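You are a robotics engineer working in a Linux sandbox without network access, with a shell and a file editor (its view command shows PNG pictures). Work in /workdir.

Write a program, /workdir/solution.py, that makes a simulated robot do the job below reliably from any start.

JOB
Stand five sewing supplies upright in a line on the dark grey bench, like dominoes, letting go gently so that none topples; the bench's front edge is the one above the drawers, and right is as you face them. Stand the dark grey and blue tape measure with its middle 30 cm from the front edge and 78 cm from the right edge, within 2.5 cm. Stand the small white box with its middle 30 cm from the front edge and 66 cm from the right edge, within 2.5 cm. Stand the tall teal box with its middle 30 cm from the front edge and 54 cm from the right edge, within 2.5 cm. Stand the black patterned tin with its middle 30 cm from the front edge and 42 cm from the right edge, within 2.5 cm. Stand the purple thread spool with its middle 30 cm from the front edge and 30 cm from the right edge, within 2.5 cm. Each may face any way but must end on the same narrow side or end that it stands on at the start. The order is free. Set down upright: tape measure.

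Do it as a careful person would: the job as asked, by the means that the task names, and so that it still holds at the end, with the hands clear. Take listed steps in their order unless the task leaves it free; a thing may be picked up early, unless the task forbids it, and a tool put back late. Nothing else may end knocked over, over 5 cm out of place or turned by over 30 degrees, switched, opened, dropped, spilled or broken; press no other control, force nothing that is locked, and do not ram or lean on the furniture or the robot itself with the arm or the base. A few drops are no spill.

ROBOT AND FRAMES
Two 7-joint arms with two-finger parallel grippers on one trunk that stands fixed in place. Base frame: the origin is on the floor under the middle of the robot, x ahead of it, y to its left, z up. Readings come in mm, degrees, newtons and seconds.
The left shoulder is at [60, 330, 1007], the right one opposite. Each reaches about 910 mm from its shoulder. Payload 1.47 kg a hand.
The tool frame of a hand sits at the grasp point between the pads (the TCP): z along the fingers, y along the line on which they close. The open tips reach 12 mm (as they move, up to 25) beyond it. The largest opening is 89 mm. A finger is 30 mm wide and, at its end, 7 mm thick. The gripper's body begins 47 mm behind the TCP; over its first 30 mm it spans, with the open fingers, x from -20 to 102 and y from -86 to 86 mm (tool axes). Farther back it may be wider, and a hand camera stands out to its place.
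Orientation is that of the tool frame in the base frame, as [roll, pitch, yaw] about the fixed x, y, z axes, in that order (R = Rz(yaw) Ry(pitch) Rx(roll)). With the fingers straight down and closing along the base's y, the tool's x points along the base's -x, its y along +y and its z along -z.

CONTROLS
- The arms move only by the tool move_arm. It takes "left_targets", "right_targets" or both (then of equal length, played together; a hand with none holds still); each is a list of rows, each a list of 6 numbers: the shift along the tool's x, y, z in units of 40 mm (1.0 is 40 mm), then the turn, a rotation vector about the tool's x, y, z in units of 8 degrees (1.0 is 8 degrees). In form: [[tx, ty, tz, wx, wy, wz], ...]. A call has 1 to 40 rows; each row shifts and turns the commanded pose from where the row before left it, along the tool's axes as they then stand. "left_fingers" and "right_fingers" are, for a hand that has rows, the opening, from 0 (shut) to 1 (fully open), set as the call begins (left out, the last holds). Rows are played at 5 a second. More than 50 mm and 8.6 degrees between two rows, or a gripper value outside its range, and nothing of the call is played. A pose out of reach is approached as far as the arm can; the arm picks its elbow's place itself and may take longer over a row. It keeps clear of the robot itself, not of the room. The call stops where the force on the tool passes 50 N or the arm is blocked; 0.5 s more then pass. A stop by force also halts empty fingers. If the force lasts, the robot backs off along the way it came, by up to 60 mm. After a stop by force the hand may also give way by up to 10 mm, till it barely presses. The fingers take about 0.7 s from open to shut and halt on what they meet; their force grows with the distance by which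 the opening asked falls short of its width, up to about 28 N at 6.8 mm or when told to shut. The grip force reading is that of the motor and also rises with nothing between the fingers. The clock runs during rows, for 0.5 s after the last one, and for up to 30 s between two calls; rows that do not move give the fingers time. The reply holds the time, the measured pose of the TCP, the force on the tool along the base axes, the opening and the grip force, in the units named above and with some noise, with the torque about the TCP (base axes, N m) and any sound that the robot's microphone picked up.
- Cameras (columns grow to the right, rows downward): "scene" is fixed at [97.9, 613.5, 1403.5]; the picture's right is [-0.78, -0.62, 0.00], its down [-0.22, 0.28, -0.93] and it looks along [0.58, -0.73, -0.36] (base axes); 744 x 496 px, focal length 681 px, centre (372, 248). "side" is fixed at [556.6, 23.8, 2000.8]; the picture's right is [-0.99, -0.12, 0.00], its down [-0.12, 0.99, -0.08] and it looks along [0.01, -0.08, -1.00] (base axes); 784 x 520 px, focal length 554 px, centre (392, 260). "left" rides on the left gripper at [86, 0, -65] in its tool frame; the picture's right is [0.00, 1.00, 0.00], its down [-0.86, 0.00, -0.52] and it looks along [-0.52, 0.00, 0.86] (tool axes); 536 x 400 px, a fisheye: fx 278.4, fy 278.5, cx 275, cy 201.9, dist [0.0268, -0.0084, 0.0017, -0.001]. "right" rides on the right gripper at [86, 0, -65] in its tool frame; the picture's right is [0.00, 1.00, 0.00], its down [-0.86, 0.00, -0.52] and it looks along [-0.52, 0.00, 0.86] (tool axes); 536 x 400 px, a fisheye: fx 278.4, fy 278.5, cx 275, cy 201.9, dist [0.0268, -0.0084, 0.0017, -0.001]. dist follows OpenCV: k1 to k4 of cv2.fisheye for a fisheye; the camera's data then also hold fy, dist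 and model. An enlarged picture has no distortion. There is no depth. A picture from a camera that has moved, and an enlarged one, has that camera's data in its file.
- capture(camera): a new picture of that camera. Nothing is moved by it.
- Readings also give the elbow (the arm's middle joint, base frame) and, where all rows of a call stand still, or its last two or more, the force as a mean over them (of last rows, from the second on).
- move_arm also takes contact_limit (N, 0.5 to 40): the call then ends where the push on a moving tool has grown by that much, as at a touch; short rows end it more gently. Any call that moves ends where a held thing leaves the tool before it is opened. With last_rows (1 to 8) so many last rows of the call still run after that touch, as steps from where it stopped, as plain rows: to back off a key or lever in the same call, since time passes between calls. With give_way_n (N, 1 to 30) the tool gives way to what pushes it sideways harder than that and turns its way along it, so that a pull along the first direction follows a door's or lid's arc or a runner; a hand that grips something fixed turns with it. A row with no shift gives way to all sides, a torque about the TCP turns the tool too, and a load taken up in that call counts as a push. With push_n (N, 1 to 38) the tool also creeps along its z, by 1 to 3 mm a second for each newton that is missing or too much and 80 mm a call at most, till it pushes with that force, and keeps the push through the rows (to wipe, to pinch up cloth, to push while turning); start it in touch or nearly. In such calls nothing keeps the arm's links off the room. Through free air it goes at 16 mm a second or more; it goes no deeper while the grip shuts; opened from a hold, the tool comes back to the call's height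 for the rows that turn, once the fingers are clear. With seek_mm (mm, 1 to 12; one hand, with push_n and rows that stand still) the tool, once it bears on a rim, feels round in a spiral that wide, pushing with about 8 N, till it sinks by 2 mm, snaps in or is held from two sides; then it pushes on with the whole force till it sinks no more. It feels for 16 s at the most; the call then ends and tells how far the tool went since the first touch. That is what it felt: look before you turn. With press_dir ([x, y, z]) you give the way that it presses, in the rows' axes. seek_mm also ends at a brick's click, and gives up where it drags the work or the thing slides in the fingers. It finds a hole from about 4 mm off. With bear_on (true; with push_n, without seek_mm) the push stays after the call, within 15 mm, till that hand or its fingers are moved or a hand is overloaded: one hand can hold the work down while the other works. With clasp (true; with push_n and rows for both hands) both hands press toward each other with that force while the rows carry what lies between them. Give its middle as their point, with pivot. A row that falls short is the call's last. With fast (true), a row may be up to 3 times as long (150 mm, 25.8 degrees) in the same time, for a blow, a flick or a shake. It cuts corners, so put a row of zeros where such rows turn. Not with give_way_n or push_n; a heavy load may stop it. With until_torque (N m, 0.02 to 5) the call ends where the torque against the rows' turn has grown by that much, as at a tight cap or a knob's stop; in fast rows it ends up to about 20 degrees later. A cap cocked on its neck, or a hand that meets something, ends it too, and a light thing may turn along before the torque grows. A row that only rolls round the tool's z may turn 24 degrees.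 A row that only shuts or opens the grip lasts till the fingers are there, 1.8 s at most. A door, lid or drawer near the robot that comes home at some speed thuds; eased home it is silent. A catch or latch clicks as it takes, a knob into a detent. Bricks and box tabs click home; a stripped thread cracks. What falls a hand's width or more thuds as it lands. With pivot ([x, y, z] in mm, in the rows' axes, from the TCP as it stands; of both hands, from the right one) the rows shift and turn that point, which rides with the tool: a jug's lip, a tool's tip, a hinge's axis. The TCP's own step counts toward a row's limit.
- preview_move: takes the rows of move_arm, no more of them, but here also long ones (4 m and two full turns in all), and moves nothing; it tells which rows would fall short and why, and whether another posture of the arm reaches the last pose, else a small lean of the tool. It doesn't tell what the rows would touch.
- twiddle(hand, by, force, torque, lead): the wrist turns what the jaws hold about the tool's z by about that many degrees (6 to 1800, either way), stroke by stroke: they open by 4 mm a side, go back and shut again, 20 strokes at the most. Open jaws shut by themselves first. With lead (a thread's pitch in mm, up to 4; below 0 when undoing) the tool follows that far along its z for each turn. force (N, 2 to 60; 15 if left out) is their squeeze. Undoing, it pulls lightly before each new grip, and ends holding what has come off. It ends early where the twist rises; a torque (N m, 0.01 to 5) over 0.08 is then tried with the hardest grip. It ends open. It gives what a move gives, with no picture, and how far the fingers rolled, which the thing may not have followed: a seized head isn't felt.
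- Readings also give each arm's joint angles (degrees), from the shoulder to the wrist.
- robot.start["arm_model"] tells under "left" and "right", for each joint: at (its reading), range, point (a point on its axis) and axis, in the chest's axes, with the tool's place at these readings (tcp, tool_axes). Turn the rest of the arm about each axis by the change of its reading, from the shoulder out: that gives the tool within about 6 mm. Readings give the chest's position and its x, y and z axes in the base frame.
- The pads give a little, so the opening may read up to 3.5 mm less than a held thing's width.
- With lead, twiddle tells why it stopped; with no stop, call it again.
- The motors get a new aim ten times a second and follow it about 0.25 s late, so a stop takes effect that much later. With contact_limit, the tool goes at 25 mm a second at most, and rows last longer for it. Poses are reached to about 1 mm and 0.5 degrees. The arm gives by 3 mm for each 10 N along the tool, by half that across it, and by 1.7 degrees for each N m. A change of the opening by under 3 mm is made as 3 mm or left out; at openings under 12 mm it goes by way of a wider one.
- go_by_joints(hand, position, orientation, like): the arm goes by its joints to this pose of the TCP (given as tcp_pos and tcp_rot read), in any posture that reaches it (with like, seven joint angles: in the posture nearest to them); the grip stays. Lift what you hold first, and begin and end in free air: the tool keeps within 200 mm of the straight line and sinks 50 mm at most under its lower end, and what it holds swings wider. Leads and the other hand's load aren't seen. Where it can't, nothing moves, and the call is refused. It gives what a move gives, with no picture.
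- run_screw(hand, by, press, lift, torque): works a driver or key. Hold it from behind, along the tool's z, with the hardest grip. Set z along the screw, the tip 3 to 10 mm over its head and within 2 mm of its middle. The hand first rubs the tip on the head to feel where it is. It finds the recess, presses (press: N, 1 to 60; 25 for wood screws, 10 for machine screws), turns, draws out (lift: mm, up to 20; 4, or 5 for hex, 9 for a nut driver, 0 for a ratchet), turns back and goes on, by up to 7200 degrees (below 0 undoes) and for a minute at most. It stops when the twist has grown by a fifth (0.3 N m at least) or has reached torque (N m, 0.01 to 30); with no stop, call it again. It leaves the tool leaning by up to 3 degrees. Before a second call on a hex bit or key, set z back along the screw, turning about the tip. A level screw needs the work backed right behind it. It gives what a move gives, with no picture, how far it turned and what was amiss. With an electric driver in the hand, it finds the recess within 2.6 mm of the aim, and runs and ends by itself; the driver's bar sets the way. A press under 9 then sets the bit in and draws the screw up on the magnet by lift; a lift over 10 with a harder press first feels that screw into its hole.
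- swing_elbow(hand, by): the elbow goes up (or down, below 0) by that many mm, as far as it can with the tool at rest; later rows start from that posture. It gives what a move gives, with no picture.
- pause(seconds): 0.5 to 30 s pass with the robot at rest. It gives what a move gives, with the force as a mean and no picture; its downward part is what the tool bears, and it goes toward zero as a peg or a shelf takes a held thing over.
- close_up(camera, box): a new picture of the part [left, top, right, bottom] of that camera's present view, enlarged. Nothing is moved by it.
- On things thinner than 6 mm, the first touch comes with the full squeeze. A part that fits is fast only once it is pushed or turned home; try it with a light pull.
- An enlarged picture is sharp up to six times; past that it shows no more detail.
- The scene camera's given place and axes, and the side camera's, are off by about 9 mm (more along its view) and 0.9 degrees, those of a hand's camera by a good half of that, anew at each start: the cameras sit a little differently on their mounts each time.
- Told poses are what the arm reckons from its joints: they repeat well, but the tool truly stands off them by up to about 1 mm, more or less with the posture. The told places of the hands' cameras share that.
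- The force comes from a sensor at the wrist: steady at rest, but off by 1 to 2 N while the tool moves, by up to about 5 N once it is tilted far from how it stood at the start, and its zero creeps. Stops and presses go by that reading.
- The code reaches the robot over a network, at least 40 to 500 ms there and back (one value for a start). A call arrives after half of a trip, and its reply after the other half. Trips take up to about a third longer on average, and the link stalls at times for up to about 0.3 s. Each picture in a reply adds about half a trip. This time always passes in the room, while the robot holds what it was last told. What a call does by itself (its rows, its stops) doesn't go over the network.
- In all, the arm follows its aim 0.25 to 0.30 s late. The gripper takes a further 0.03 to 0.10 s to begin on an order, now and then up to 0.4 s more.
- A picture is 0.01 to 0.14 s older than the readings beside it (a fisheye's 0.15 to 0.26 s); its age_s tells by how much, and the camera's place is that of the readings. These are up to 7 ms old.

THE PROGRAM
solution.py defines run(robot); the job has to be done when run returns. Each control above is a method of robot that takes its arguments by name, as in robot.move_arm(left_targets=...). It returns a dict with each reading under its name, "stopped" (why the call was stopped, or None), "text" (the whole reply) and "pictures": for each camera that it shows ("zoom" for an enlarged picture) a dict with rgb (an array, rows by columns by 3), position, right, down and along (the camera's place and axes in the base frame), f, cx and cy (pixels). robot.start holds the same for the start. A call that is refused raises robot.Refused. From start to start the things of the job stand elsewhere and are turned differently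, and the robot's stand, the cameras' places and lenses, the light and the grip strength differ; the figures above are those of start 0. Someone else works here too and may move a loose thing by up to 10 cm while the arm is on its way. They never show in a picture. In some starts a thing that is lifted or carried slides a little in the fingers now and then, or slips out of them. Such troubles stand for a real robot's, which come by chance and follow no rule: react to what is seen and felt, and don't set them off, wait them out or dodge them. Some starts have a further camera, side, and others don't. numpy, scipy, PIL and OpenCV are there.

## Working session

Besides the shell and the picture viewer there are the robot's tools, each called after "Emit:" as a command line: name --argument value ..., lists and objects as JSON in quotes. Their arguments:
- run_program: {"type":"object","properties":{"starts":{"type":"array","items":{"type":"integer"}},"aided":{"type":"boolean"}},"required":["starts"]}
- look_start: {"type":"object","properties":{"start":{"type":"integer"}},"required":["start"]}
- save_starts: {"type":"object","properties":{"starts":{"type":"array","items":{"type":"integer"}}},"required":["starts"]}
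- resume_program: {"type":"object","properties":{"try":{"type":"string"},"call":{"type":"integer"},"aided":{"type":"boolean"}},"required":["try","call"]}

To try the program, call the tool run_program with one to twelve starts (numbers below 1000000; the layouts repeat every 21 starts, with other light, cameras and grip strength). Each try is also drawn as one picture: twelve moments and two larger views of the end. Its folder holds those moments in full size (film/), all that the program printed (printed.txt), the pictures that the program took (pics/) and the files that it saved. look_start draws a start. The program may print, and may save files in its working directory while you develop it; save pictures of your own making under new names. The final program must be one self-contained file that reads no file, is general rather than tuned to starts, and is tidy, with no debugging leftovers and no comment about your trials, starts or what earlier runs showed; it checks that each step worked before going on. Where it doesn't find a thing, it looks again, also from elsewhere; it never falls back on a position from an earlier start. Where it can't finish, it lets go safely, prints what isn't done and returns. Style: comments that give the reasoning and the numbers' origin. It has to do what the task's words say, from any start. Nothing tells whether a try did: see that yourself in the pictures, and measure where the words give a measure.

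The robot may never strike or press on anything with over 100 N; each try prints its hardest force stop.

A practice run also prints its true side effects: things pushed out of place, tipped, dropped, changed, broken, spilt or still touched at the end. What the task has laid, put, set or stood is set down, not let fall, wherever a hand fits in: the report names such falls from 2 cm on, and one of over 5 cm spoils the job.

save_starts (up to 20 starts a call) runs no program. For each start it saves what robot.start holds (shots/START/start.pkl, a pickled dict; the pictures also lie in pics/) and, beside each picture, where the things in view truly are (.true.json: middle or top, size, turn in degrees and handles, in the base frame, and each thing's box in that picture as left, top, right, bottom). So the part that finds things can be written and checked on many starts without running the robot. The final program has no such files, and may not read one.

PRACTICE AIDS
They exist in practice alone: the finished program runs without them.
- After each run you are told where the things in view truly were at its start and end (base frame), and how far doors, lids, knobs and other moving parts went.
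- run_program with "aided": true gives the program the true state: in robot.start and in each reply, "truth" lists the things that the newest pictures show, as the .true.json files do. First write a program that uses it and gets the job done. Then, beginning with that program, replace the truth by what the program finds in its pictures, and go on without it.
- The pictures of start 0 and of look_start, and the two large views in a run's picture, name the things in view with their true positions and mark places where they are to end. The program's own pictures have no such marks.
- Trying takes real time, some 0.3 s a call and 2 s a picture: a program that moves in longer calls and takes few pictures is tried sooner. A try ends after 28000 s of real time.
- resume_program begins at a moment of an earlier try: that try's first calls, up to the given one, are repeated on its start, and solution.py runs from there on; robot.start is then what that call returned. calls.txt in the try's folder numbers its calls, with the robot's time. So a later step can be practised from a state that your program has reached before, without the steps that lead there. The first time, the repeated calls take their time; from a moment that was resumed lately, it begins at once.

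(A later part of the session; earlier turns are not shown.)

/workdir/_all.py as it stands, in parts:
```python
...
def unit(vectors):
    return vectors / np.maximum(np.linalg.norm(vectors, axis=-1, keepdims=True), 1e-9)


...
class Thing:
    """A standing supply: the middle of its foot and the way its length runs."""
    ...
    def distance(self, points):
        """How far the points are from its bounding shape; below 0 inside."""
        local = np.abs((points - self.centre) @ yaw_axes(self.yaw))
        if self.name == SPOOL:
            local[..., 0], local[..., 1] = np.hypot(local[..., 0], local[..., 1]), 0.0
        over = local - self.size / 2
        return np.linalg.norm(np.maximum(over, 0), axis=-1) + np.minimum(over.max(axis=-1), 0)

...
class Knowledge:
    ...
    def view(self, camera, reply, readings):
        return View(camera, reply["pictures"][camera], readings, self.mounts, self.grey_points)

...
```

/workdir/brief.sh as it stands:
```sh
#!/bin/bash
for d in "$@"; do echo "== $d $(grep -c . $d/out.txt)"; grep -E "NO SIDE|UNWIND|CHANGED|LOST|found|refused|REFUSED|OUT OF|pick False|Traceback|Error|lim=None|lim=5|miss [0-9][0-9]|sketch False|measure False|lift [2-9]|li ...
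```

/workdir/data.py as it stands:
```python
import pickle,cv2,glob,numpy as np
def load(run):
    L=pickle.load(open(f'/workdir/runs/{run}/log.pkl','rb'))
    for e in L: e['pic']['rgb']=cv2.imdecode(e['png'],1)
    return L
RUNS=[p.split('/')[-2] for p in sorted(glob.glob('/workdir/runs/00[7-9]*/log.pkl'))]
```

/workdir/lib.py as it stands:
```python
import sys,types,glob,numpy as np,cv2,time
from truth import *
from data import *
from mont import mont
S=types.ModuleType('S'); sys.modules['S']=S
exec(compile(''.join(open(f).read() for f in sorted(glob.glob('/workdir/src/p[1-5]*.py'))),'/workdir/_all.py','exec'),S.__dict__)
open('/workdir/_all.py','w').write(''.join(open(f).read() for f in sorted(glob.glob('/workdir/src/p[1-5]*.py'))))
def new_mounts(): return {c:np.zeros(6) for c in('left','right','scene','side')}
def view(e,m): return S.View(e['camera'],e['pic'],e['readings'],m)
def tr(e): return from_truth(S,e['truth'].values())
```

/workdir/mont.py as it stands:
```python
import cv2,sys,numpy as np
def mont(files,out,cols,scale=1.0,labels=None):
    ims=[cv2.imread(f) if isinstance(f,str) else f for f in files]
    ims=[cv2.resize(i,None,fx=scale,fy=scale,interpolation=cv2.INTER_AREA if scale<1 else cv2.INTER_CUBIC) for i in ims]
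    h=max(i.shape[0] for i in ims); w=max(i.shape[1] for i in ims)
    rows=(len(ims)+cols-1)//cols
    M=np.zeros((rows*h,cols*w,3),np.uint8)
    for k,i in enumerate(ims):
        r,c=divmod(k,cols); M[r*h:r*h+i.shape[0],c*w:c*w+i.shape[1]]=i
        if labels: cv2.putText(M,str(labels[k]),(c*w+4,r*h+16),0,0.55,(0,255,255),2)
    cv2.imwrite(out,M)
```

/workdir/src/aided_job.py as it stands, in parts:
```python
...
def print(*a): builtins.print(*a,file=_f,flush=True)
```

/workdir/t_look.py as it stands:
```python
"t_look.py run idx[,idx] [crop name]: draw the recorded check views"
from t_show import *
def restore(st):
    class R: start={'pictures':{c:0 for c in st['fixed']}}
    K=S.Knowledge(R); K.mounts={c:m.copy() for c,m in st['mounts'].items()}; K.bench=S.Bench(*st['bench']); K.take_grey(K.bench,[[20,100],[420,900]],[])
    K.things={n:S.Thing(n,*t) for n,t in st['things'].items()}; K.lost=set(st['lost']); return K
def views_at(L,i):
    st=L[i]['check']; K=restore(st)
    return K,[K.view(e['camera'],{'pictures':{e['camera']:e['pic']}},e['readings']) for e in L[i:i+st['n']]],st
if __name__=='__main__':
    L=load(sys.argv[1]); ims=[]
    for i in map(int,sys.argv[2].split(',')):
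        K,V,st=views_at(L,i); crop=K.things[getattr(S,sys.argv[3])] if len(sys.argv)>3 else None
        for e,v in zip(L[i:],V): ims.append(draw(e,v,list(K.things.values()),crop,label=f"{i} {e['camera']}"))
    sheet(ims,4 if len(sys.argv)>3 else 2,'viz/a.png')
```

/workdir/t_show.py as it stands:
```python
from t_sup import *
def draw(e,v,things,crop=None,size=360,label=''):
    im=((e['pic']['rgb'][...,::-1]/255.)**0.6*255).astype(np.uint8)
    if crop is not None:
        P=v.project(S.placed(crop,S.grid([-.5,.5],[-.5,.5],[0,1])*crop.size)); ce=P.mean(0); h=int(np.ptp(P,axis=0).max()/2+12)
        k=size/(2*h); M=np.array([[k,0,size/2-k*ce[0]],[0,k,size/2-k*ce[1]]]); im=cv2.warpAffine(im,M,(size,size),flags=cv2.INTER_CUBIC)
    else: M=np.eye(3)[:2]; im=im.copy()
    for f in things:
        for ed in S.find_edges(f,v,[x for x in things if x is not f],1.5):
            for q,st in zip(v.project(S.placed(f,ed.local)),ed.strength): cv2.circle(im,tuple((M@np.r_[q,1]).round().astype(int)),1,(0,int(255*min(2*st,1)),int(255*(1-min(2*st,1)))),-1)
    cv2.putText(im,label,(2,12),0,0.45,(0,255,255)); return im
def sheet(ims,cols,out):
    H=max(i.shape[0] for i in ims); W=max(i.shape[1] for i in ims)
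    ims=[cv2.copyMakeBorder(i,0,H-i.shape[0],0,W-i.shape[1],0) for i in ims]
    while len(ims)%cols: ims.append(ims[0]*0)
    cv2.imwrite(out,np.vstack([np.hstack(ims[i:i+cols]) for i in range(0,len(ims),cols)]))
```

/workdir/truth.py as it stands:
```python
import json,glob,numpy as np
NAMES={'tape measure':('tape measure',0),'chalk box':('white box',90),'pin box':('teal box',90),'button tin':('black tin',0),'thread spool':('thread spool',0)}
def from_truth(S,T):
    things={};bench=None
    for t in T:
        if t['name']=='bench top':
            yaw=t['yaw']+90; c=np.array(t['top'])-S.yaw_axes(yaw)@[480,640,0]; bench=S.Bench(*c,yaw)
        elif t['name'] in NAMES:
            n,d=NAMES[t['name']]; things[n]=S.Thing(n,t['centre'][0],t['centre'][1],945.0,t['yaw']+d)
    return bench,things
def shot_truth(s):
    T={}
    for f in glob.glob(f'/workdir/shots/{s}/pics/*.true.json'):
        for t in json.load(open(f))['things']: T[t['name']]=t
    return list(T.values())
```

Emit:
run_program --starts '[117,118,119,120,121,122,123,124,125,133,134,135]'

```text
start 117: the program ran to its end; ended at 322 s after 149 calls; force stops 0; side effects: none; picture: runs/011_start117/film.png
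truly, at the start (base frame, mm): tape measure middle [610.0, 280.0, 978.0], turned 0.0 degrees; bench top top [910.0, 140.0, 945.0], turned -90.0 degrees; chalk box middle [589.0, 116.0, 970.0], turned 0.0 degrees; pin box middle [565.0, -1.0, 1012.0], turned -90.0 degrees; button tin middle [570.0, -120.0, 1000.0], turned -90.0 degrees; thread spool middle [816.0, -266.0, 966.0], turned 41.0 degrees; right bench drawer middle [625.0, -144.0, 847.0], slid to 0.0 (shut 0.0, open 340.0)
truly, at the end (base frame, mm): tape measure middle [738.0, 282.0, 978.0], turned 1.0 degrees; bench top top [910.0, 140.0, 945.0], turned -90.0 degrees; chalk box middle [737.0, 161.0, 970.0], turned 90.0 degrees; pin box middle [736.0, 41.0, 1012.0], turned -90.0 degrees; button tin middle [736.0, -80.0, 1000.0], turned 180.0 degrees; thread spool middle [736.0, -199.0, 966.0], turned 40.0 degrees; hex key middle [750.0, 400.0, 947.0], turned -80.0 degrees
truly, parts that move: right bench drawer slides from 0 (shut) to 340 (open) mm: 0 at the start, 0 to 0 on the way, 0 at the end; knurled clamp knob turns from 0 (shut) to 1584 (open) degrees: 0 at the start, 0 to 0 on the way, 0 at the end; clamp bracket slides from -2 (shut) to 0 (open) mm: 0 at the start, 0 to 0 on the way, 0 at the end; left bench drawer slides from 0 (shut) to 340 (open) mm: 0 at the start, 0 to 0 on the way, 0 at the end; clamp washer slides from 0 (shut) to 6 (open) mm: 0 at the start, 0 to 0 on the way, 0 at the end
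All five stand in line; off by (mm): teal box 1, white box 1, thread spool 1, tape measure 2, black tin 2

start 118: the program ran to its end; ended at 268 s after 166 calls; force stops 0; side effects: none; picture: runs/011_start118/film.png
truly, at the start (base frame, mm): tape measure middle [710.0, 330.0, 978.0], turned 0.0 degrees; bench top top [1010.0, 190.0, 945.0], turned -90.0 degrees; chalk box middle [718.0, 236.0, 970.0], turned 0.0 degrees; pin box middle [689.0, 116.0, 1012.0], turned -90.0 degrees; button tin middle [670.0, -70.0, 1000.0], turned -90.0 degrees; thread spool middle [558.0, -378.0, 966.0], turned -33.0 degrees
truly, at the end (base frame, mm): tape measure middle [836.0, 328.0, 978.0], turned 0.0 degrees; bench top top [1010.0, 190.0, 945.0], turned -90.0 degrees; chalk box middle [836.0, 208.0, 970.0], turned 90.0 degrees; pin box middle [834.0, 87.0, 1012.0], turned -91.0 degrees; button tin middle [837.0, -31.0, 1000.0], turned -170.0 degrees; thread spool middle [834.0, -151.0, 966.0], turned -35.0 degrees
truly, parts that move: right bench drawer slides from 0 (shut) to 340 (open) mm: 0 at the start, 0 to 0 on the way, 0 at the end; left bench drawer slides from 0 (shut) to 340 (open) mm: 0 at the start, 0 to 0 on the way, 0 at the end; clamp bracket slides from -2 (shut) to 0 (open) mm: 0 at the start, 0 to 0 on the way, 0 at the end; knurled clamp knob turns from 0 (shut) to 1584 (open) degrees: 0 at the start, 0 to 0 on the way, 0 at the end
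All five stand in line; off by (mm): teal box 1, white box 0, thread spool 1, tape measure 1, black tin 3

start 119: the program ran to its end; ended at 274 s after 171 calls; force stops 0; side effects: none; picture: runs/011_start119/film.png
truly, at the start (base frame, mm): tape measure middle [610.0, 230.0, 978.0], turned 0.0 degrees; bench top top [910.0, 90.0, 945.0], turned -90.0 degrees; chalk box middle [610.0, 110.0, 970.0], turned 0.0 degrees; pin box middle [593.0, -7.0, 1012.0], turned -90.0 degrees; button tin middle [570.0, -170.0, 1000.0], turned -90.0 degrees; thread spool middle [752.0, -349.0, 966.0], turned -123.0 degrees
truly, at the end (base frame, mm): tape measure middle [738.0, 232.0, 978.0], turned 0.0 degrees; bench top top [910.0, 90.0, 945.0], turned -90.0 degrees; chalk box middle [737.0, 113.0, 970.0], turned 90.0 degrees; pin box middle [738.0, -8.0, 1012.0], turned -90.0 degrees; button tin middle [739.0, -129.0, 1000.0], turned 180.0 degrees; thread spool middle [736.0, -249.0, 966.0], turned -117.0 degrees; hex key middle [750.0, 350.0, 947.0], turned -80.0 degrees
truly, parts that move: right bench drawer slides from 0 (shut) to 340 (open) mm: 0 at the start, 0 to 0 on the way, 0 at the end; knurled clamp knob turns from 0 (shut) to 1584 (open) degrees: 0 at the start, 0 to 0 on the way, 0 at the end; clamp bracket slides from -2 (shut) to 0 (open) mm: 0 at the start, 0 to 0 on the way, 0 at the end; left bench drawer slides from 0 (shut) to 340 (open) mm: 0 at the start, 0 to 0 on the way, 0 at the end; clamp washer slides from 0 (shut) to 6 (open) mm: 0 at the start, 0 to 0 on the way, 0 at the end
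All five stand in line; off by (mm): teal box 2, white box 0, thread spool 1, tape measure 1, black tin 0

start 120: the program ran to its end; ended at 250 s after 166 calls; force stops 0; side effects: none; picture: runs/011_start120/film.png
truly, at the start (base frame, mm): tape measure middle [660.0, 330.0, 978.0], turned 0.0 degrees; bench top top [960.0, 190.0, 945.0], turned -90.0 degrees; chalk box middle [671.0, 178.0, 970.0], turned 0.0 degrees; pin box middle [651.0, 71.0, 1012.0], turned -90.0 degrees; button tin middle [620.0, -70.0, 1000.0], turned -90.0 degrees; thread spool middle [777.0, -313.0, 966.0], turned 43.0 degrees
truly, at the end (base frame, mm): tape measure middle [787.0, 329.0, 978.0], turned 0.0 degrees; bench top top [960.0, 190.0, 945.0], turned -90.0 degrees; chalk box middle [787.0, 209.0, 970.0], turned 90.0 degrees; pin box middle [786.0, 89.0, 1012.0], turned -90.0 degrees; button tin middle [785.0, -30.0, 1000.0], turned -180.0 degrees; thread spool middle [785.0, -151.0, 966.0], turned 46.0 degrees
truly, parts that move: right bench drawer slides from 0 (shut) to 340 (open) mm: 0 at the start, 0 to 0 on the way, 0 at the end; knurled clamp knob turns from 0 (shut) to 1584 (open) degrees: 0 at the start, 0 to 0 on the way, 0 at the end; left bench drawer slides from 0 (shut) to 340 (open) mm: 0 at the start, 0 to 0 on the way, 0 at the end; clamp bracket slides from -2 (shut) to 0 (open) mm: 0 at the start, 0 to 0 on the way, 0 at the end; clamp washer slides from 0 (shut) to 6 (open) mm: 0 at the start, 0 to 0 on the way, 0 at the end
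All five stand in line; off by (mm): teal box 0, white box 1, thread spool 1, tape measure 1, black tin 0

start 121: the program ran to its end; ended at 387 s after 253 calls; force stops 0; side effects: none; picture: runs/011_start121/film.png
truly, at the start (base frame, mm): tape measure middle [664.0, -269.0, 978.0], turned -45.0 degrees; bench top top [778.0, -580.0, 945.0], turned -135.0 degrees; chalk box middle [601.0, -312.0, 970.0], turned -45.0 degrees; pin box middle [477.0, -379.0, 1012.0], turned -135.0 degrees; button tin middle [354.0, -523.0, 1000.0], turned -135.0 degrees; thread spool middle [197.0, -560.0, 966.0], turned -161.0 degrees; right bench drawer middle [375.0, -579.0, 847.0], slid to 0.0 (shut 0.0, open 340.0)
truly, at the end (base frame, mm): tape measure middle [754.0, -357.0, 978.0], turned -45.0 degrees; bench top top [778.0, -580.0, 945.0], turned -135.0 degrees; chalk box middle [667.0, -442.0, 970.0], turned -135.0 degrees; pin box middle [584.0, -527.0, 1012.0], turned -135.0 degrees; button tin middle [500.0, -611.0, 1000.0], turned 145.0 degrees; thread spool middle [414.0, -697.0, 966.0], turned 116.0 degrees
truly, parts that move: right bench drawer slides from 0 (shut) to 340 (open) mm: 0 at the start, 0 to 0 on the way, 0 at the end; knurled clamp knob turns from 0 (shut) to 1584 (open) degrees: 0 at the start, 0 to 0 on the way, 0 at the end; clamp bracket slides from -2 (shut) to 0 (open) mm: 0 at the start, 0 to 0 on the way, 0 at the end; left bench drawer slides from 0 (shut) to 340 (open) mm: 0 at the start, 0 to 0 on the way, 0 at the end
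All five stand in line; off by (mm): teal box 1, white box 1, thread spool 1, tape measure 2, black tin 3

start 122: the program ran to its end; ended at 236 s after 149 calls; force stops 0; side effects: none; picture: runs/011_start122/film.png
truly, at the start (base frame, mm): tape measure middle [660.0, 330.0, 978.0], turned 0.0 degrees; bench top top [960.0, 190.0, 945.0], turned -90.0 degrees; chalk box middle [629.0, 209.0, 970.0], turned 0.0 degrees; pin box middle [607.0, 49.0, 1012.0], turned -90.0 degrees; button tin middle [620.0, -70.0, 1000.0], turned -90.0 degrees; thread spool middle [544.0, -48.0, 966.0], turned -171.0 degrees
truly, at the end (base frame, mm): tape measure middle [788.0, 331.0, 978.0], turned 0.0 degrees; bench top top [960.0, 190.0, 945.0], turned -90.0 degrees; chalk box middle [789.0, 212.0, 970.0], turned 90.0 degrees; pin box middle [787.0, 92.0, 1012.0], turned -90.0 degrees; button tin middle [784.0, -29.0, 1000.0], turned -179.0 degrees; thread spool middle [787.0, -150.0, 966.0], turned 171.0 degrees
truly, parts that move: right bench drawer slides from 0 (shut) to 340 (open) mm: 0 at the start, 0 to 0 on the way, 0 at the end; knurled clamp knob turns from 0 (shut) to 1584 (open) degrees: 0 at the start, 0 to 0 on the way, 0 at the end; left bench drawer slides from 0 (shut) to 340 (open) mm: 0 at the start, 0 to 0 on the way, 0 at the end; clamp bracket slides from -2 (shut) to 0 (open) mm: 0 at the start, 0 to 0 on the way, 0 at the end; clamp washer slides from 0 (shut) to 6 (open) mm: 0 at the start, 0 to 0 on the way, 0 at the end
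All five stand in line; off by (mm): teal box 0, white box 3, thread spool 2, tape measure 1, black tin 1

start 123: the program ran to its end; ended at 244 s after 149 calls; force stops 0; side effects: none; picture: runs/011_start123/film.png
truly, at the start (base frame, mm): tape measure middle [660.0, 280.0, 978.0], turned 0.0 degrees; bench top top [960.0, 140.0, 945.0], turned -90.0 degrees; chalk box middle [664.0, 134.0, 970.0], turned 0.0 degrees; pin box middle [645.0, 34.0, 1012.0], turned -90.0 degrees; button tin middle [620.0, -120.0, 1000.0], turned -90.0 degrees; thread spool middle [704.0, -406.0, 966.0], turned 114.0 degrees
truly, at the end (base frame, mm): tape measure middle [788.0, 276.0, 978.0], turned -1.0 degrees; bench top top [960.0, 140.0, 945.0], turned -90.0 degrees; chalk box middle [784.0, 156.0, 970.0], turned 90.0 degrees; pin box middle [785.0, 38.0, 1012.0], turned -91.0 degrees; button tin middle [787.0, -79.0, 1000.0], turned 180.0 degrees; thread spool middle [784.0, -199.0, 966.0], turned 114.0 degrees
truly, parts that move: right bench drawer slides from 0 (shut) to 340 (open) mm: 0 at the start, 0 to 0 on the way, 0 at the end; knurled clamp knob turns from 0 (shut) to 1584 (open) degrees: 0 at the start, 0 to 0 on the way, 0 at the end; left bench drawer slides from 0 (shut) to 340 (open) mm: 0 at the start, 0 to 0 on the way, 0 at the end; clamp bracket slides from -2 (shut) to 0 (open) mm: 0 at the start, 0 to 0 on the way, 0 at the end; clamp washer slides from 0 (shut) to 6 (open) mm: 0 at the start, 0 to 0 on the way, 0 at the end
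All five stand in line; off by (mm): teal box 1, white box 3, thread spool 1, tape measure 3, black tin 1

start 124: the program ran to its end; ended at 394 s after 232 calls; force stops 0; side effects: none; picture: runs/011_start124/film.png
truly, at the start (base frame, mm): tape measure middle [610.0, 280.0, 978.0], turned 0.0 degrees; bench top top [910.0, 140.0, 945.0], turned -90.0 degrees; chalk box middle [607.0, 135.0, 970.0], turned 0.0 degrees; pin box middle [570.0, 20.0, 1012.0], turned -90.0 degrees; button tin middle [570.0, -120.0, 1000.0], turned -90.0 degrees; thread spool middle [460.0, -313.0, 966.0], turned 48.0 degrees
truly, at the end (base frame, mm): tape measure middle [737.0, 281.0, 978.0], turned 0.0 degrees; bench top top [910.0, 140.0, 945.0], turned -90.0 degrees; chalk box middle [738.0, 160.0, 970.0], turned 80.0 degrees; pin box middle [736.0, 41.0, 1012.0], turned -90.0 degrees; button tin middle [736.0, -77.0, 1000.0], turned -180.0 degrees; thread spool middle [737.0, -197.0, 966.0], turned 100.0 degrees; hex key middle [750.0, 400.0, 947.0], turned -80.0 degrees
truly, parts that move: right bench drawer slides from 0 (shut) to 340 (open) mm: 0 at the start, 0 to 0 on the way, 0 at the end; knurled clamp knob turns from 0 (shut) to 1584 (open) degrees: 0 at the start, 0 to 0 on the way, 0 at the end; clamp bracket slides from -2 (shut) to 0 (open) mm: 0 at the start, 0 to 0 on the way, 0 at the end; left bench drawer slides from 0 (shut) to 340 (open) mm: 0 at the start, 0 to 0 on the way, 0 at the end; clamp washer slides from 0 (shut) to 6 (open) mm: 0 at the start, 0 to 0 on the way, 0 at the end
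All five stand in line; off by (mm): teal box 1, white box 2, thread spool 2, tape measure 1, black tin 6

start 125: the program ran to its end; ended at 314 s after 185 calls; force stops 0; side effects: none; picture: runs/011_start125/film.png
truly, at the start (base frame, mm): tape measure middle [610.0, 230.0, 978.0], turned 0.0 degrees; bench top top [910.0, 90.0, 945.0], turned -90.0 degrees; chalk box middle [629.0, 96.0, 970.0], turned 0.0 degrees; pin box middle [605.0, -50.0, 1012.0], turned -90.0 degrees; button tin middle [570.0, -170.0, 1000.0], turned -90.0 degrees; thread spool middle [714.0, -397.0, 966.0], turned 100.0 degrees
truly, at the end (base frame, mm): tape measure middle [736.0, 229.0, 978.0], turned 0.0 degrees; bench top top [910.0, 90.0, 945.0], turned -90.0 degrees; chalk box middle [737.0, 108.0, 970.0], turned 90.0 degrees; pin box middle [736.0, -9.0, 1012.0], turned -90.0 degrees; button tin middle [738.0, -130.0, 1000.0], turned 180.0 degrees; thread spool middle [738.0, -251.0, 966.0], turned 106.0 degrees; hex key middle [750.0, 350.0, 947.0], turned -80.0 degrees
truly, parts that move: right bench drawer slides from 0 (shut) to 340 (open) mm: 0 at the start, 0 to 0 on the way, 0 at the end; knurled clamp knob turns from 0 (shut) to 1584 (open) degrees: 0 at the start, 0 to 0 on the way, 0 at the end; clamp bracket slides from -2 (shut) to 0 (open) mm: 0 at the start, 0 to 0 on the way, 0 at the end; left bench drawer slides from 0 (shut) to 340 (open) mm: 0 at the start, 0 to 0 on the way, 0 at the end; clamp washer slides from 0 (shut) to 6 (open) mm: 0 at the start, 0 to 0 on the way, 0 at the end
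All five stand in line; off by (mm): teal box 2, white box 2, thread spool 2, tape measure 1, black tin 1

start 133: the program ran to its end; ended at 247 s after 169 calls; force stops 0; side effects: none; picture: runs/011_start133/film.png
truly, at the start (base frame, mm): tape measure middle [610.0, 230.0, 978.0], turned 0.0 degrees; bench top top [910.0, 90.0, 945.0], turned -90.0 degrees; chalk box middle [594.0, 152.0, 970.0], turned 0.0 degrees; pin box middle [544.0, -9.0, 1012.0], turned -90.0 degrees; button tin middle [570.0, -170.0, 1000.0], turned -90.0 degrees; thread spool middle [575.0, -510.0, 966.0], turned -157.0 degrees
truly, at the end (base frame, mm): tape measure middle [739.0, 232.0, 978.0], turned 0.0 degrees; bench top top [910.0, 90.0, 945.0], turned -90.0 degrees; chalk box middle [737.0, 111.0, 970.0], turned 90.0 degrees; pin box middle [731.0, -8.0, 1012.0], turned -90.0 degrees; button tin middle [735.0, -127.0, 1000.0], turned 180.0 degrees; thread spool middle [735.0, -248.0, 966.0], turned -160.0 degrees; hex key middle [750.0, 350.0, 947.0], turned -80.0 degrees
truly, parts that move: right bench drawer slides from 0 (shut) to 340 (open) mm: 0 at the start, 0 to 0 on the way, 0 at the end; knurled clamp knob turns from 0 (shut) to 1584 (open) degrees: 0 at the start, 0 to 0 on the way, 0 at the end; clamp bracket slides from -2 (shut) to 0 (open) mm: 0 at the start, 0 to 0 on the way, 0 at the end; left bench drawer slides from 0 (shut) to 340 (open) mm: 0 at the start, 0 to 0 on the way, 0 at the end; clamp washer slides from 0 (shut) to 6 (open) mm: 0 at the start, 0 to 0 on the way, 0 at the end
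All five stand in line; off by (mm): teal box 5, white box 0, thread spool 2, tape measure 2, black tin 2

start 134: the program ran to its end; ended at 343 s after 216 calls; force stops 0; side effects: none; picture: runs/011_start134/film.png
truly, at the start (base frame, mm): tape measure middle [610.0, 280.0, 978.0], turned 0.0 degrees; bench top top [910.0, 140.0, 945.0], turned -90.0 degrees; chalk box middle [593.0, 161.0, 970.0], turned 0.0 degrees; pin box middle [575.0, 72.0, 1012.0], turned -90.0 degrees; button tin middle [570.0, -120.0, 1000.0], turned -90.0 degrees; thread spool middle [518.0, -328.0, 966.0], turned -21.0 degrees
truly, at the end (base frame, mm): tape measure middle [737.0, 283.0, 978.0], turned 0.0 degrees; bench top top [910.0, 140.0, 945.0], turned -90.0 degrees; chalk box middle [735.0, 162.0, 970.0], turned 90.0 degrees; pin box middle [736.0, 43.0, 1012.0], turned -90.0 degrees; button tin middle [738.0, -78.0, 1000.0], turned 180.0 degrees; thread spool middle [728.0, -197.0, 966.0], turned -27.0 degrees; hex key middle [750.0, 400.0, 947.0], turned -80.0 degrees
truly, parts that move: right bench drawer slides from 0 (shut) to 340 (open) mm: 0 at the start, 0 to 0 on the way, 0 at the end; knurled clamp knob turns from 0 (shut) to 1584 (open) degrees: 0 at the start, 0 to 0 on the way, 0 at the end; clamp bracket slides from -2 (shut) to 0 (open) mm: 0 at the start, 0 to 0 on the way, 0 at the end; left bench drawer slides from 0 (shut) to 340 (open) mm: 0 at the start, 0 to 0 on the way, 0 at the end; clamp washer slides from 0 (shut) to 6 (open) mm: 0 at the start, 0 to 0 on the way, 0 at the end
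All five stand in line; off by (mm): teal box 1, white box 1, thread spool 9, tape measure 1, black tin 3

start 135: the program ran to its end; ended at 232 s after 174 calls; force stops 0; side effects: none; picture: runs/011_start135/film.png
truly, at the start (base frame, mm): tape measure middle [700.0, -233.0, 978.0], turned -45.0 degrees; bench top top [813.0, -544.0, 945.0], turned -135.0 degrees; chalk box middle [622.0, -297.0, 970.0], turned -45.0 degrees; pin box middle [518.0, -350.0, 1012.0], turned -135.0 degrees; button tin middle [389.0, -488.0, 1000.0], turned -135.0 degrees; thread spool middle [262.0, -507.0, 966.0], turned -1.0 degrees
truly, at the end (base frame, mm): tape measure middle [778.0, -313.0, 978.0], turned -45.0 degrees; bench top top [813.0, -544.0, 945.0], turned -135.0 degrees; chalk box middle [698.0, -400.0, 970.0], turned -145.0 degrees; pin box middle [613.0, -487.0, 1012.0], turned -135.0 degrees; button tin middle [528.0, -573.0, 1000.0], turned 136.0 degrees; thread spool middle [450.0, -664.0, 966.0], turned -105.0 degrees
truly, parts that move: right bench drawer slides from 0 (shut) to 340 (open) mm: 0 at the start, 0 to 0 on the way, 0 at the end; knurled clamp knob turns from 0 (shut) to 1584 (open) degrees: 0 at the start, 0 to 0 on the way, 0 at the end; clamp bracket slides from -2 (shut) to 0 (open) mm: 0 at the start, 0 to 0 on the way, 0 at the end; left bench drawer slides from 0 (shut) to 340 (open) mm: 0 at the start, 0 to 0 on the way, 0 at the end
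All five stand in line; off by (mm): teal box 5, white box 6, thread spool 4, tape measure 8, black tin 3
```

```bash
cd /workdir; ./brief.sh runs/011_* | cut -c1-200; cat runs/011_start135/printed.txt | head; ls runs/011_start135
```

```text
== runs/011_start117 45
NO SIDE CAMERA
== runs/011_start118 44
== runs/011_start119 47
  check#44 black tin tol=2.5 ok=False CHANGED bla by 3.4mm 2deg  [tea1.00/1.8 whi1.00/2.9 thr1.00/5.3 tap0.96/2.7 bla0.88/2.4] 0.4s
  pick False width 83.9
== runs/011_start120 44
== runs/011_start121 76
  check#14 white box tol=2.5 ok=False CHANGED thr by 21.4mm -1deg  [tea0.88/2.0 whi1.00/5.2 thr0.88/1.9 tap0.88/4.9 bla0.66/1.0] 0.1s
  pick False width 74.1
  check#27 tape measure tol=2.5 ok=False CHANGED thr by 21.7mm 0deg  [tea0.89/2.0 whi1.00/4.7 thr0.75/3.1 tap0.95/5.0 bla0.79/1.7] 0.2s
  pick False width 55.5
  check#37 tape measure tol=0.0 ok=False tap by 0.6mm 1deg LOST {'thread spool'} [tea0.87/1.4 whi1.00/4.0 thr0.43/3.1 tap0.91/5.0 bla0.77/1.4] 0.2s
FIND_LOST {'thread spool'}
found tea(477,-379,-45) whi(668,-442,-45) thr(197,-561,-43) tap(755,-358,-44) bla(353,-524,45)
  check#48 black tin tol=2.5 ok=False CHANGED bla by 90.3mm 1deg  [tea0.91/2.0 whi1.00/3.3 thr0.79/4.5 tap0.86/3.4 bla0.85/2.6] 0.4s
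  pick False width 83.7
  check#55 teal box tol=6.0 ok=False CHANGED thr by 21.2mm 2deg  [tea0.91/1.5 whi1.00/4.2 thr0.80/2.9 tap0.89/4.3 bla0.75/1.1] 0.2s
  pick False width 83.7
  refused plan teal box right [ 477. -379. 1055.  -45.   25.] [ 584. -528. 1055.  -45.   25.]
  check#58 black tin tol=2.5 ok=False CHANGED thr by 21.9mm -2deg  [tea0.92/2.1 whi1.00/3.5 thr0.79/3.9 tap0.85/3.4 bla0.82/2.6] 0.2s
  pick False width 83.7
  refused plan teal box right [ 477. -379. 1055.  -45.   25.] [ 584. -528. 1055.  -45.   25.]
  check#65 black tin tol=6.0 ok=False CHANGED thr by 21.9mm 2deg  [tea0.91/2.0 whi1.00/3.3 thr0.89/1.9 tap0.85/3.4 bla0.91/1.7] 0.2s
  pick False width 83.7
  refused plan teal box right [ 477. -379. 1055.  -45.   25.] [ 584. -528. 1055.  -45.   25.]
  refused plan black tin right [ 330. -436. 1029.   46.   25.] [ 499. -613. 1029.  -45.   25.]
  check#78 thread spool tol=2.5 ok=False CHANGED thr by 21.8mm -0deg  [tea0.90/1.5 whi0.95/3.3 thr0.85/5.1 tap0.86/3.4 bla0.76/2.1] 0.6s
  pick False width 52.4
  refused plan black tin right [ 330. -436. 1029.   46.   25.] [ 499. -613. 1029.  -35.   25.]
== runs/011_start122 45
NO SIDE CAMERA
== runs/011_start123 45
NO SIDE CAMERA
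== runs/011_start124 68
  put: miss 13.9 tea(570,21,0) whi(722,162,0) thr(460,-312,5) tap(735,282,180) bla(569,-119,90)
  check#37 white box tol=6.0 ok=False  LOST {'white box'} [tea1.00/0.2 whi0.00/2.0 thr0.00/0.0 tap0.92/2.0 bla1.00/0.1] 0.3s
  check#38 None tol=None ok=False CHANGED whi by 84.8mm 0deg  [tea1.00/2.0 whi1.00/3.7 thr0.91/3.2 tap0.96/3.7 bla0.93/2.0] 0.8s
  pick False width 73.6
  UNWIND right ([68.7, -59.2, -41.9, 94.0, -51.3, 102.1, 9.9], 266.9) -> [-2.9, -22.5, -25.4, 97.9, 2.1, 80.2, -28.3] 270.5 [ 428.9 -549.7 1249.5   -0.    25.1]
  put: miss 23.3 tea(735,42,-0) whi(713,165,-10) thr(737,-196,58) tap(735,282,180) bla(734,-73,4)
== runs/011_start125 62
NO SIDE CAMERA
  put: miss 10.4 tea(606,-51,0) whi(726,109,180) thr(716,-398,-6) tap(736,229,0) bla(573,-171,88)
  check#36 thread spool tol=6.0 ok=False CHANGED thr by 83.9mm -1deg  [tea0.00/0.0 whi0.00/0.0 thr1.00/2.0 tap0.00/0.0 bla0.96/0.1] 0.1s
  pick False width 52.0
  check#37 black tin tol=2.5 ok=False CHANGED bla by 2.2mm 3deg  [tea1.00/0.8 whi1.00/1.2 thr0.99/3.6 tap0.95/0.9 bla0.88/1.6] 0.3s
  pick False width 84.0
== runs/011_start133 46
  UNWIND right ([107.2, 21.1, -156.5, 96.0, 27.3, 86.9, -47.1], 173.3) -> [17.2, -27.1, -37.5, 97.3, -7.2, 81.2, -21.2] 177.2 [ 4.2970e+02 -5.4930e+02  1.2488e+03  3.0000e-01  2.4900e+01]
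== runs/011_start134 73
NO SIDE CAMERA
  put: miss 17.0 tea(575,72,-0) whi(593,161,90) thr(518,-327,0) tap(719,282,-0) bla(569,-119,90)
  put: miss 37.9 tea(575,72,-0) whi(735,162,180) thr(727,-196,-0) tap(737,282,-0) bla(698,-76,-1)
  put: miss 16.0 tea(720,41,-0) whi(735,162,180) thr(727,-196,-0) tap(737,282,-0) bla(739,-78,-0)
== runs/011_start135 51
  check#44 tape measure tol=2.5 ok=False CHANGED tap by 2.5mm -1deg  [tea1.00/1.5 whi0.99/4.5 thr0.97/2.6 tap0.94/6.1 bla0.90/0.9] 0.1s
  pick False width 55.7
All five stand in line; off by (mm): teal box 5, white box 6, thread spool 4, tape measure 8, black tin 3
calls.txt
film
film.png
log.pkl
out.txt
pics
printed.txt
solution.py
```

```bash
cd /workdir; head -5 runs/011_start121/out.txt | cut -c1-420; python t_look.py 011_start121 14,27,37,55 SPOOL; python - <<'E'
from t_look import *
L=load('011_start121'); K,V,st=views_at(L,14); cv2.imwrite('viz/b.png',np.hstack([cv2.resize(draw(e,v,list(K.things.values())),(744,496)) for e,v in zip(L[15:17],V[1:])]))
print([v.eye for v in V])
E
```

```text
sketch True Bench(x=np.float64(20.991333476957323), y=np.float64(-659.9643716463552), z=np.float64(943.3405993484429), yaw=np.float64(-45.0)) tea(475,-374,-44) 0.7s
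measure True (-9.800006967206993, -698.5599277181856, 945.2225126614645, -44.87605139637049) 0.91 tea(477,-379,-45) whi(602,-313,45) thr(197,-561,-41) tap(666,-269,-45) bla(353,-524,45) set() 1.00 0.94 1.00 0.93 0.89 6.6s
fixed ['scene', 'side'] {'left': [0.3, -0.4, -4.9, 0.2, -0.2, -0.0], 'right': [-0.4, 3.3, 5.2, -0.7, -0.3, -0.6], 'scene': [-13.1, -3.3, 17.9, -0.0, -1.4, -1.7], 'side': [-2.4, -2.9, -2.5, -0.2, -0.4, -0.1]}
white box right t=63.6 pick [ 602. -313.  976.   45.   15.] place [ 668. -443.  976.  -45.   15.] cost 21 vias 1 lift 14 1.7s
  check#14 white box tol=2.5 ok=False CHANGED thr by 21.4mm -1deg  [tea0.88/2.0 whi1.00/5.2 thr0.88/1.9 tap0.88/4.9 bla0.66/1.0] 0.1s
[array([ 617.65578849, -298.23653739, 1209.41476634]), array([ 832.39109973, -979.14426345, 1400.3806536 ]), array([ 477.9829032 ,  -63.78057561, 1893.63513774])]
```

View /workdir/viz/a.png

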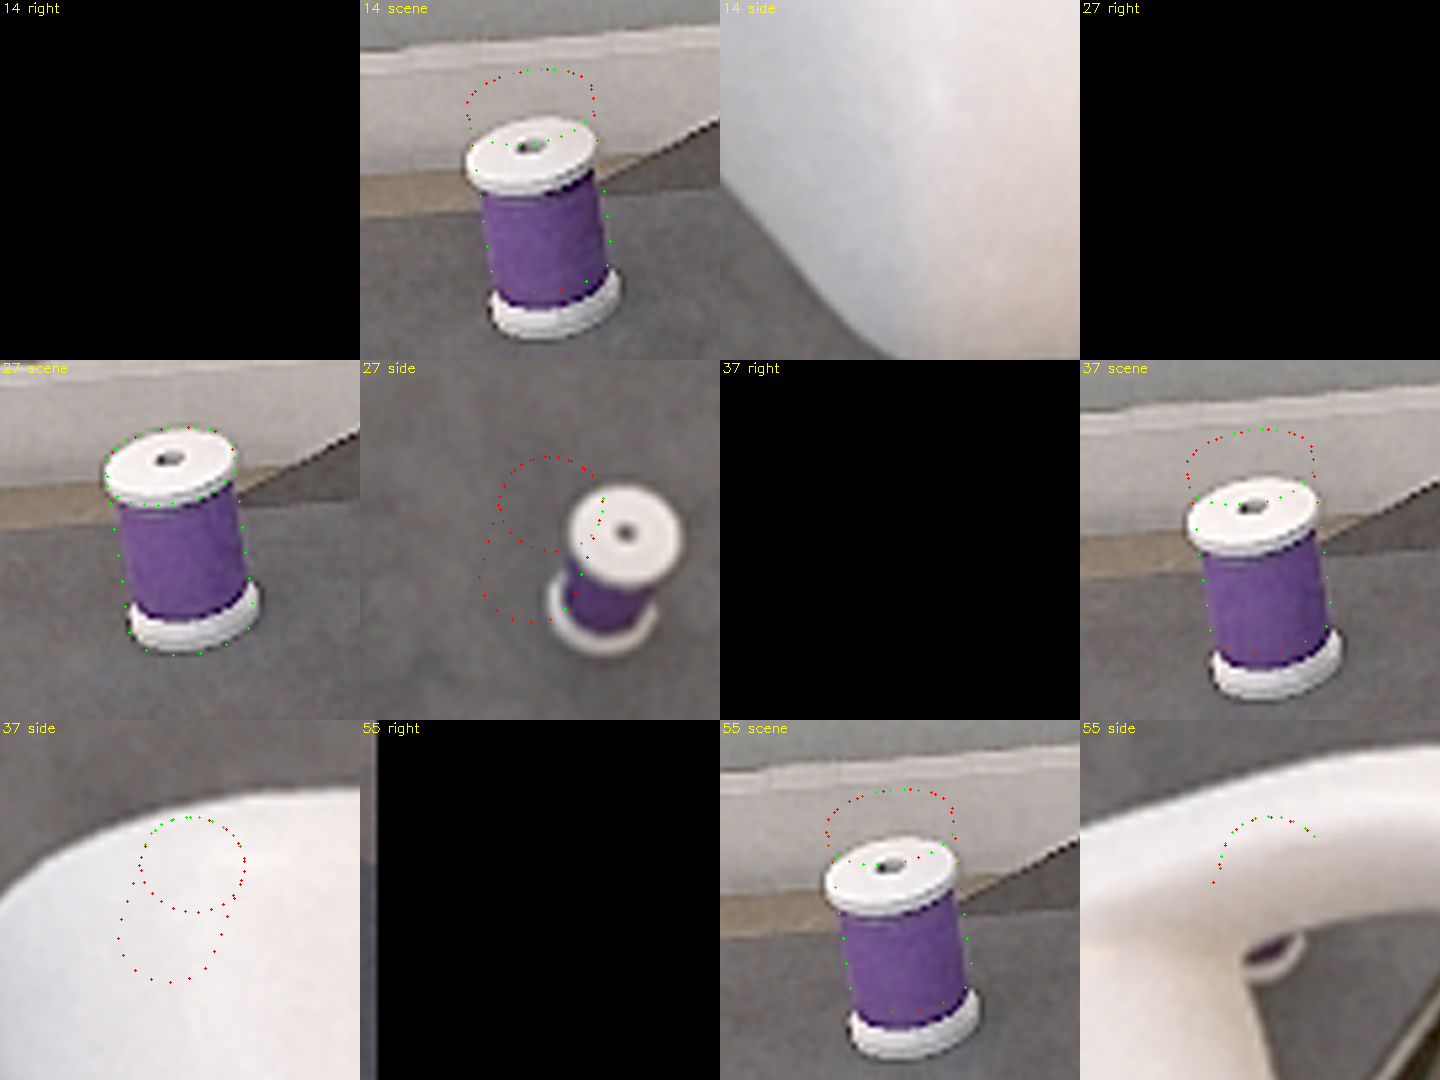

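View /workdir/viz/b.png

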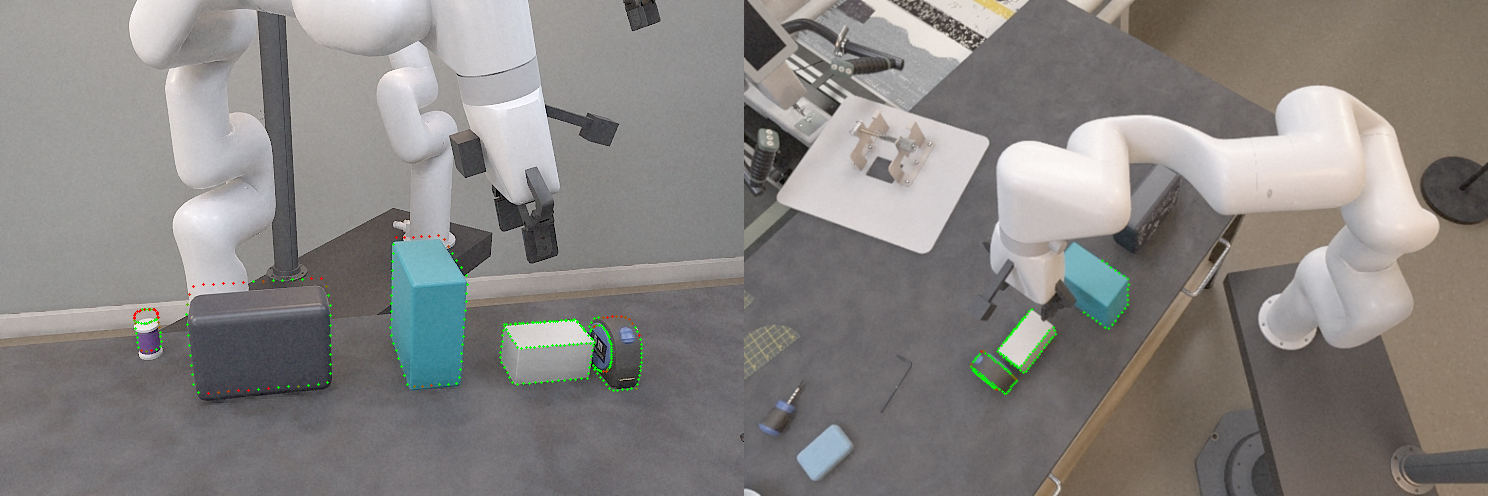

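```bash
cd /workdir; cat > t1.py <<'E'
from t_look import *
import random; random.seed(int(sys.argv[1]))
ims=[]
for r in ('011_start121','011_start119','011_start124','011_start135','011_start118','010_start116'):
    L=load(r); E=[e for e in L if 'check' in e and e['camera'] not in S.HANDS]
    for cam in('side','scene'):
        e=random.choice([e for e in E if e['camera']==cam]) if not(r.endswith('121') and cam=='side') else L[39]
        K=restore(e['check']); v=K.view(cam,{'pictures':{cam:e['pic']}},e['readings'])
        im=e['pic']['rgb'][...,::-1].copy(); m=(v.free_depth<1e5).astype(np.uint8)
        cv2.drawContours(im,cv2.findContours(m,cv2.RETR_LIST,cv2.CHAIN_APPROX_NONE)[0],-1,(0,0,255),2); ims.append(cv2.resize(im,(480,320),interpolation=cv2.INTER_AREA))
sheet(ims,3,'viz/a.png')
E
python t1.py 0
```

```text
(no output)
```

View /workdir/viz/a.png

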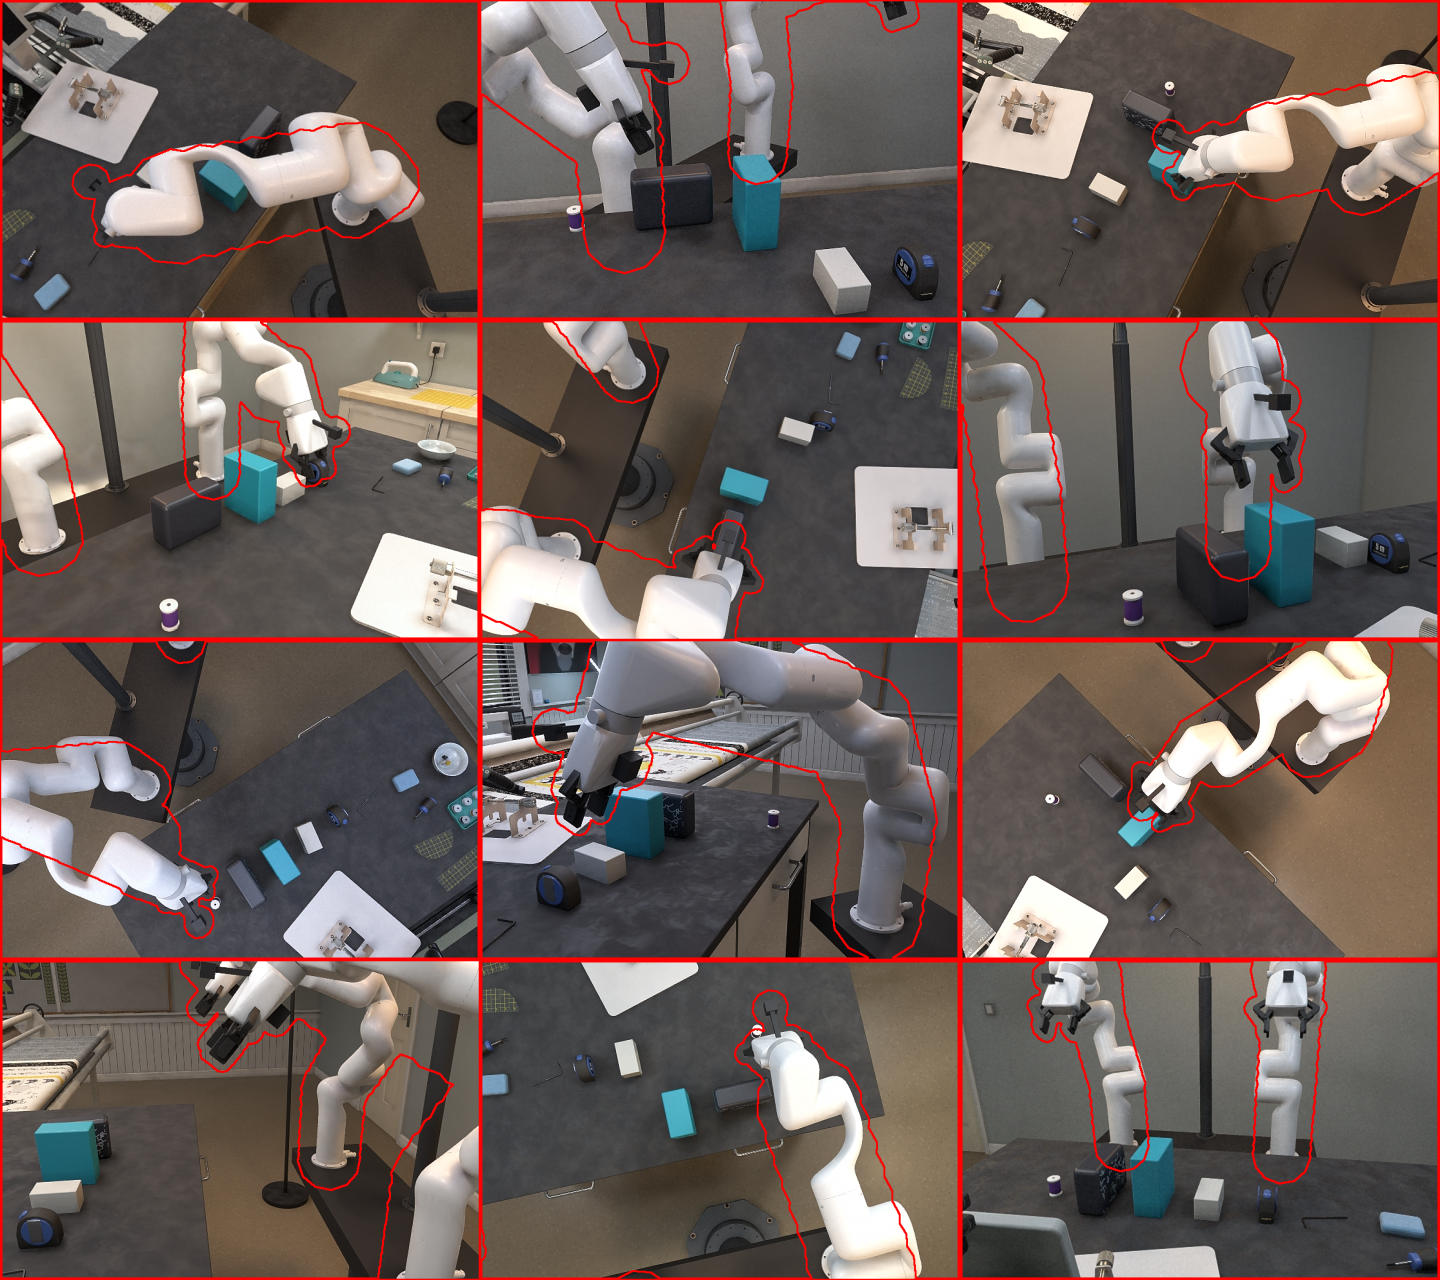

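```bash
cd /workdir; cat > t_fore.py <<'E'
from lib import *
import pickle
from scipy.spatial.transform import Rotation as Rot
AM=pickle.load(open('shots/7/start.pkl','rb'))['arm_model']
def fk(h,q):
    a=AM[h]; P=np.array(a['point'],float); A=np.array(a['axis'],float)
    for i in range(7):
        R=Rot.from_rotvec(A[i]*np.radians(q[i]-a['at'][i])).as_matrix()
        P[i+1:]=(P[i+1:]-P[i])@R.T+P[i]; A[i+1:]=A[i+1:]@R.T
    return P+[0,0,1007],A
rows=[]
for r in sys.argv[1:]:
    for e in pickle.load(open(r+'/log.pkl','rb')):
        if 'check' in e and e['camera'] in S.HANDS and e['check']['focus']:
            h=e['camera']; q=e['readings'][h+'_joint angles']; P,A=fk(h,q); W=P[5]; 
            th=[S.Thing(n,*t) for n,t in e['check']['things'].items()]
            back=S.unit(P[3]-W)
            for sg in(1,-1):
                pts=np.array([W+back*d+sg*A[5]*o for d,o in((0,60),(60,85),(120,85),(180,40))])
                rows.append((min(t.distance(pts).min() for t in th)-45,pts[:,2].min()-945-45,sg,r[-3:],e['tag'],round(q[4]),round(A[5][2],2),round(W[2]-945)))
for sg in(1,-1):
    for x in sorted(r for r in rows if r[2]==sg)[:5]: print(np.round(x[:2]),x[2:])
print(min(r[1] for r in rows))
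E
python t_fore.py runs/010_* runs/011_*
```

```text
[ 67. 177.] (1, '116', 'pick:thread spool', 16, np.float64(-0.03), 224)
[ 75. 185.] (1, '119', 'pick:thread spool', 20, np.float64(0.06), 227)
[ 76. 184.] (1, '117', 'pick:thread spool', 23, np.float64(0.05), 226)
[ 94. 170.] (1, '106', 'pick:thread spool', 25, np.float64(0.09), 210)
[ 95. 180.] (1, '107', 'pick:thread spool', 32, np.float64(0.22), 212)
[ 65. 200.] (-1, '121', 'pick:white box', 15, np.float64(0.21), 258)
[ 89. 180.] (-1, '116', 'pick:thread spool', 16, np.float64(-0.03), 224)
[ 91. 171.] (-1, '125', 'pick:white box', -9, np.float64(0.19), 228)
[ 99. 173.] (-1, '135', 'pick:white box', 30, np.float64(0.38), 241)
[106. 174.] (-1, '114', 'pick:white box', 30, np.float64(0.39), 242)
77.67654051114641
```

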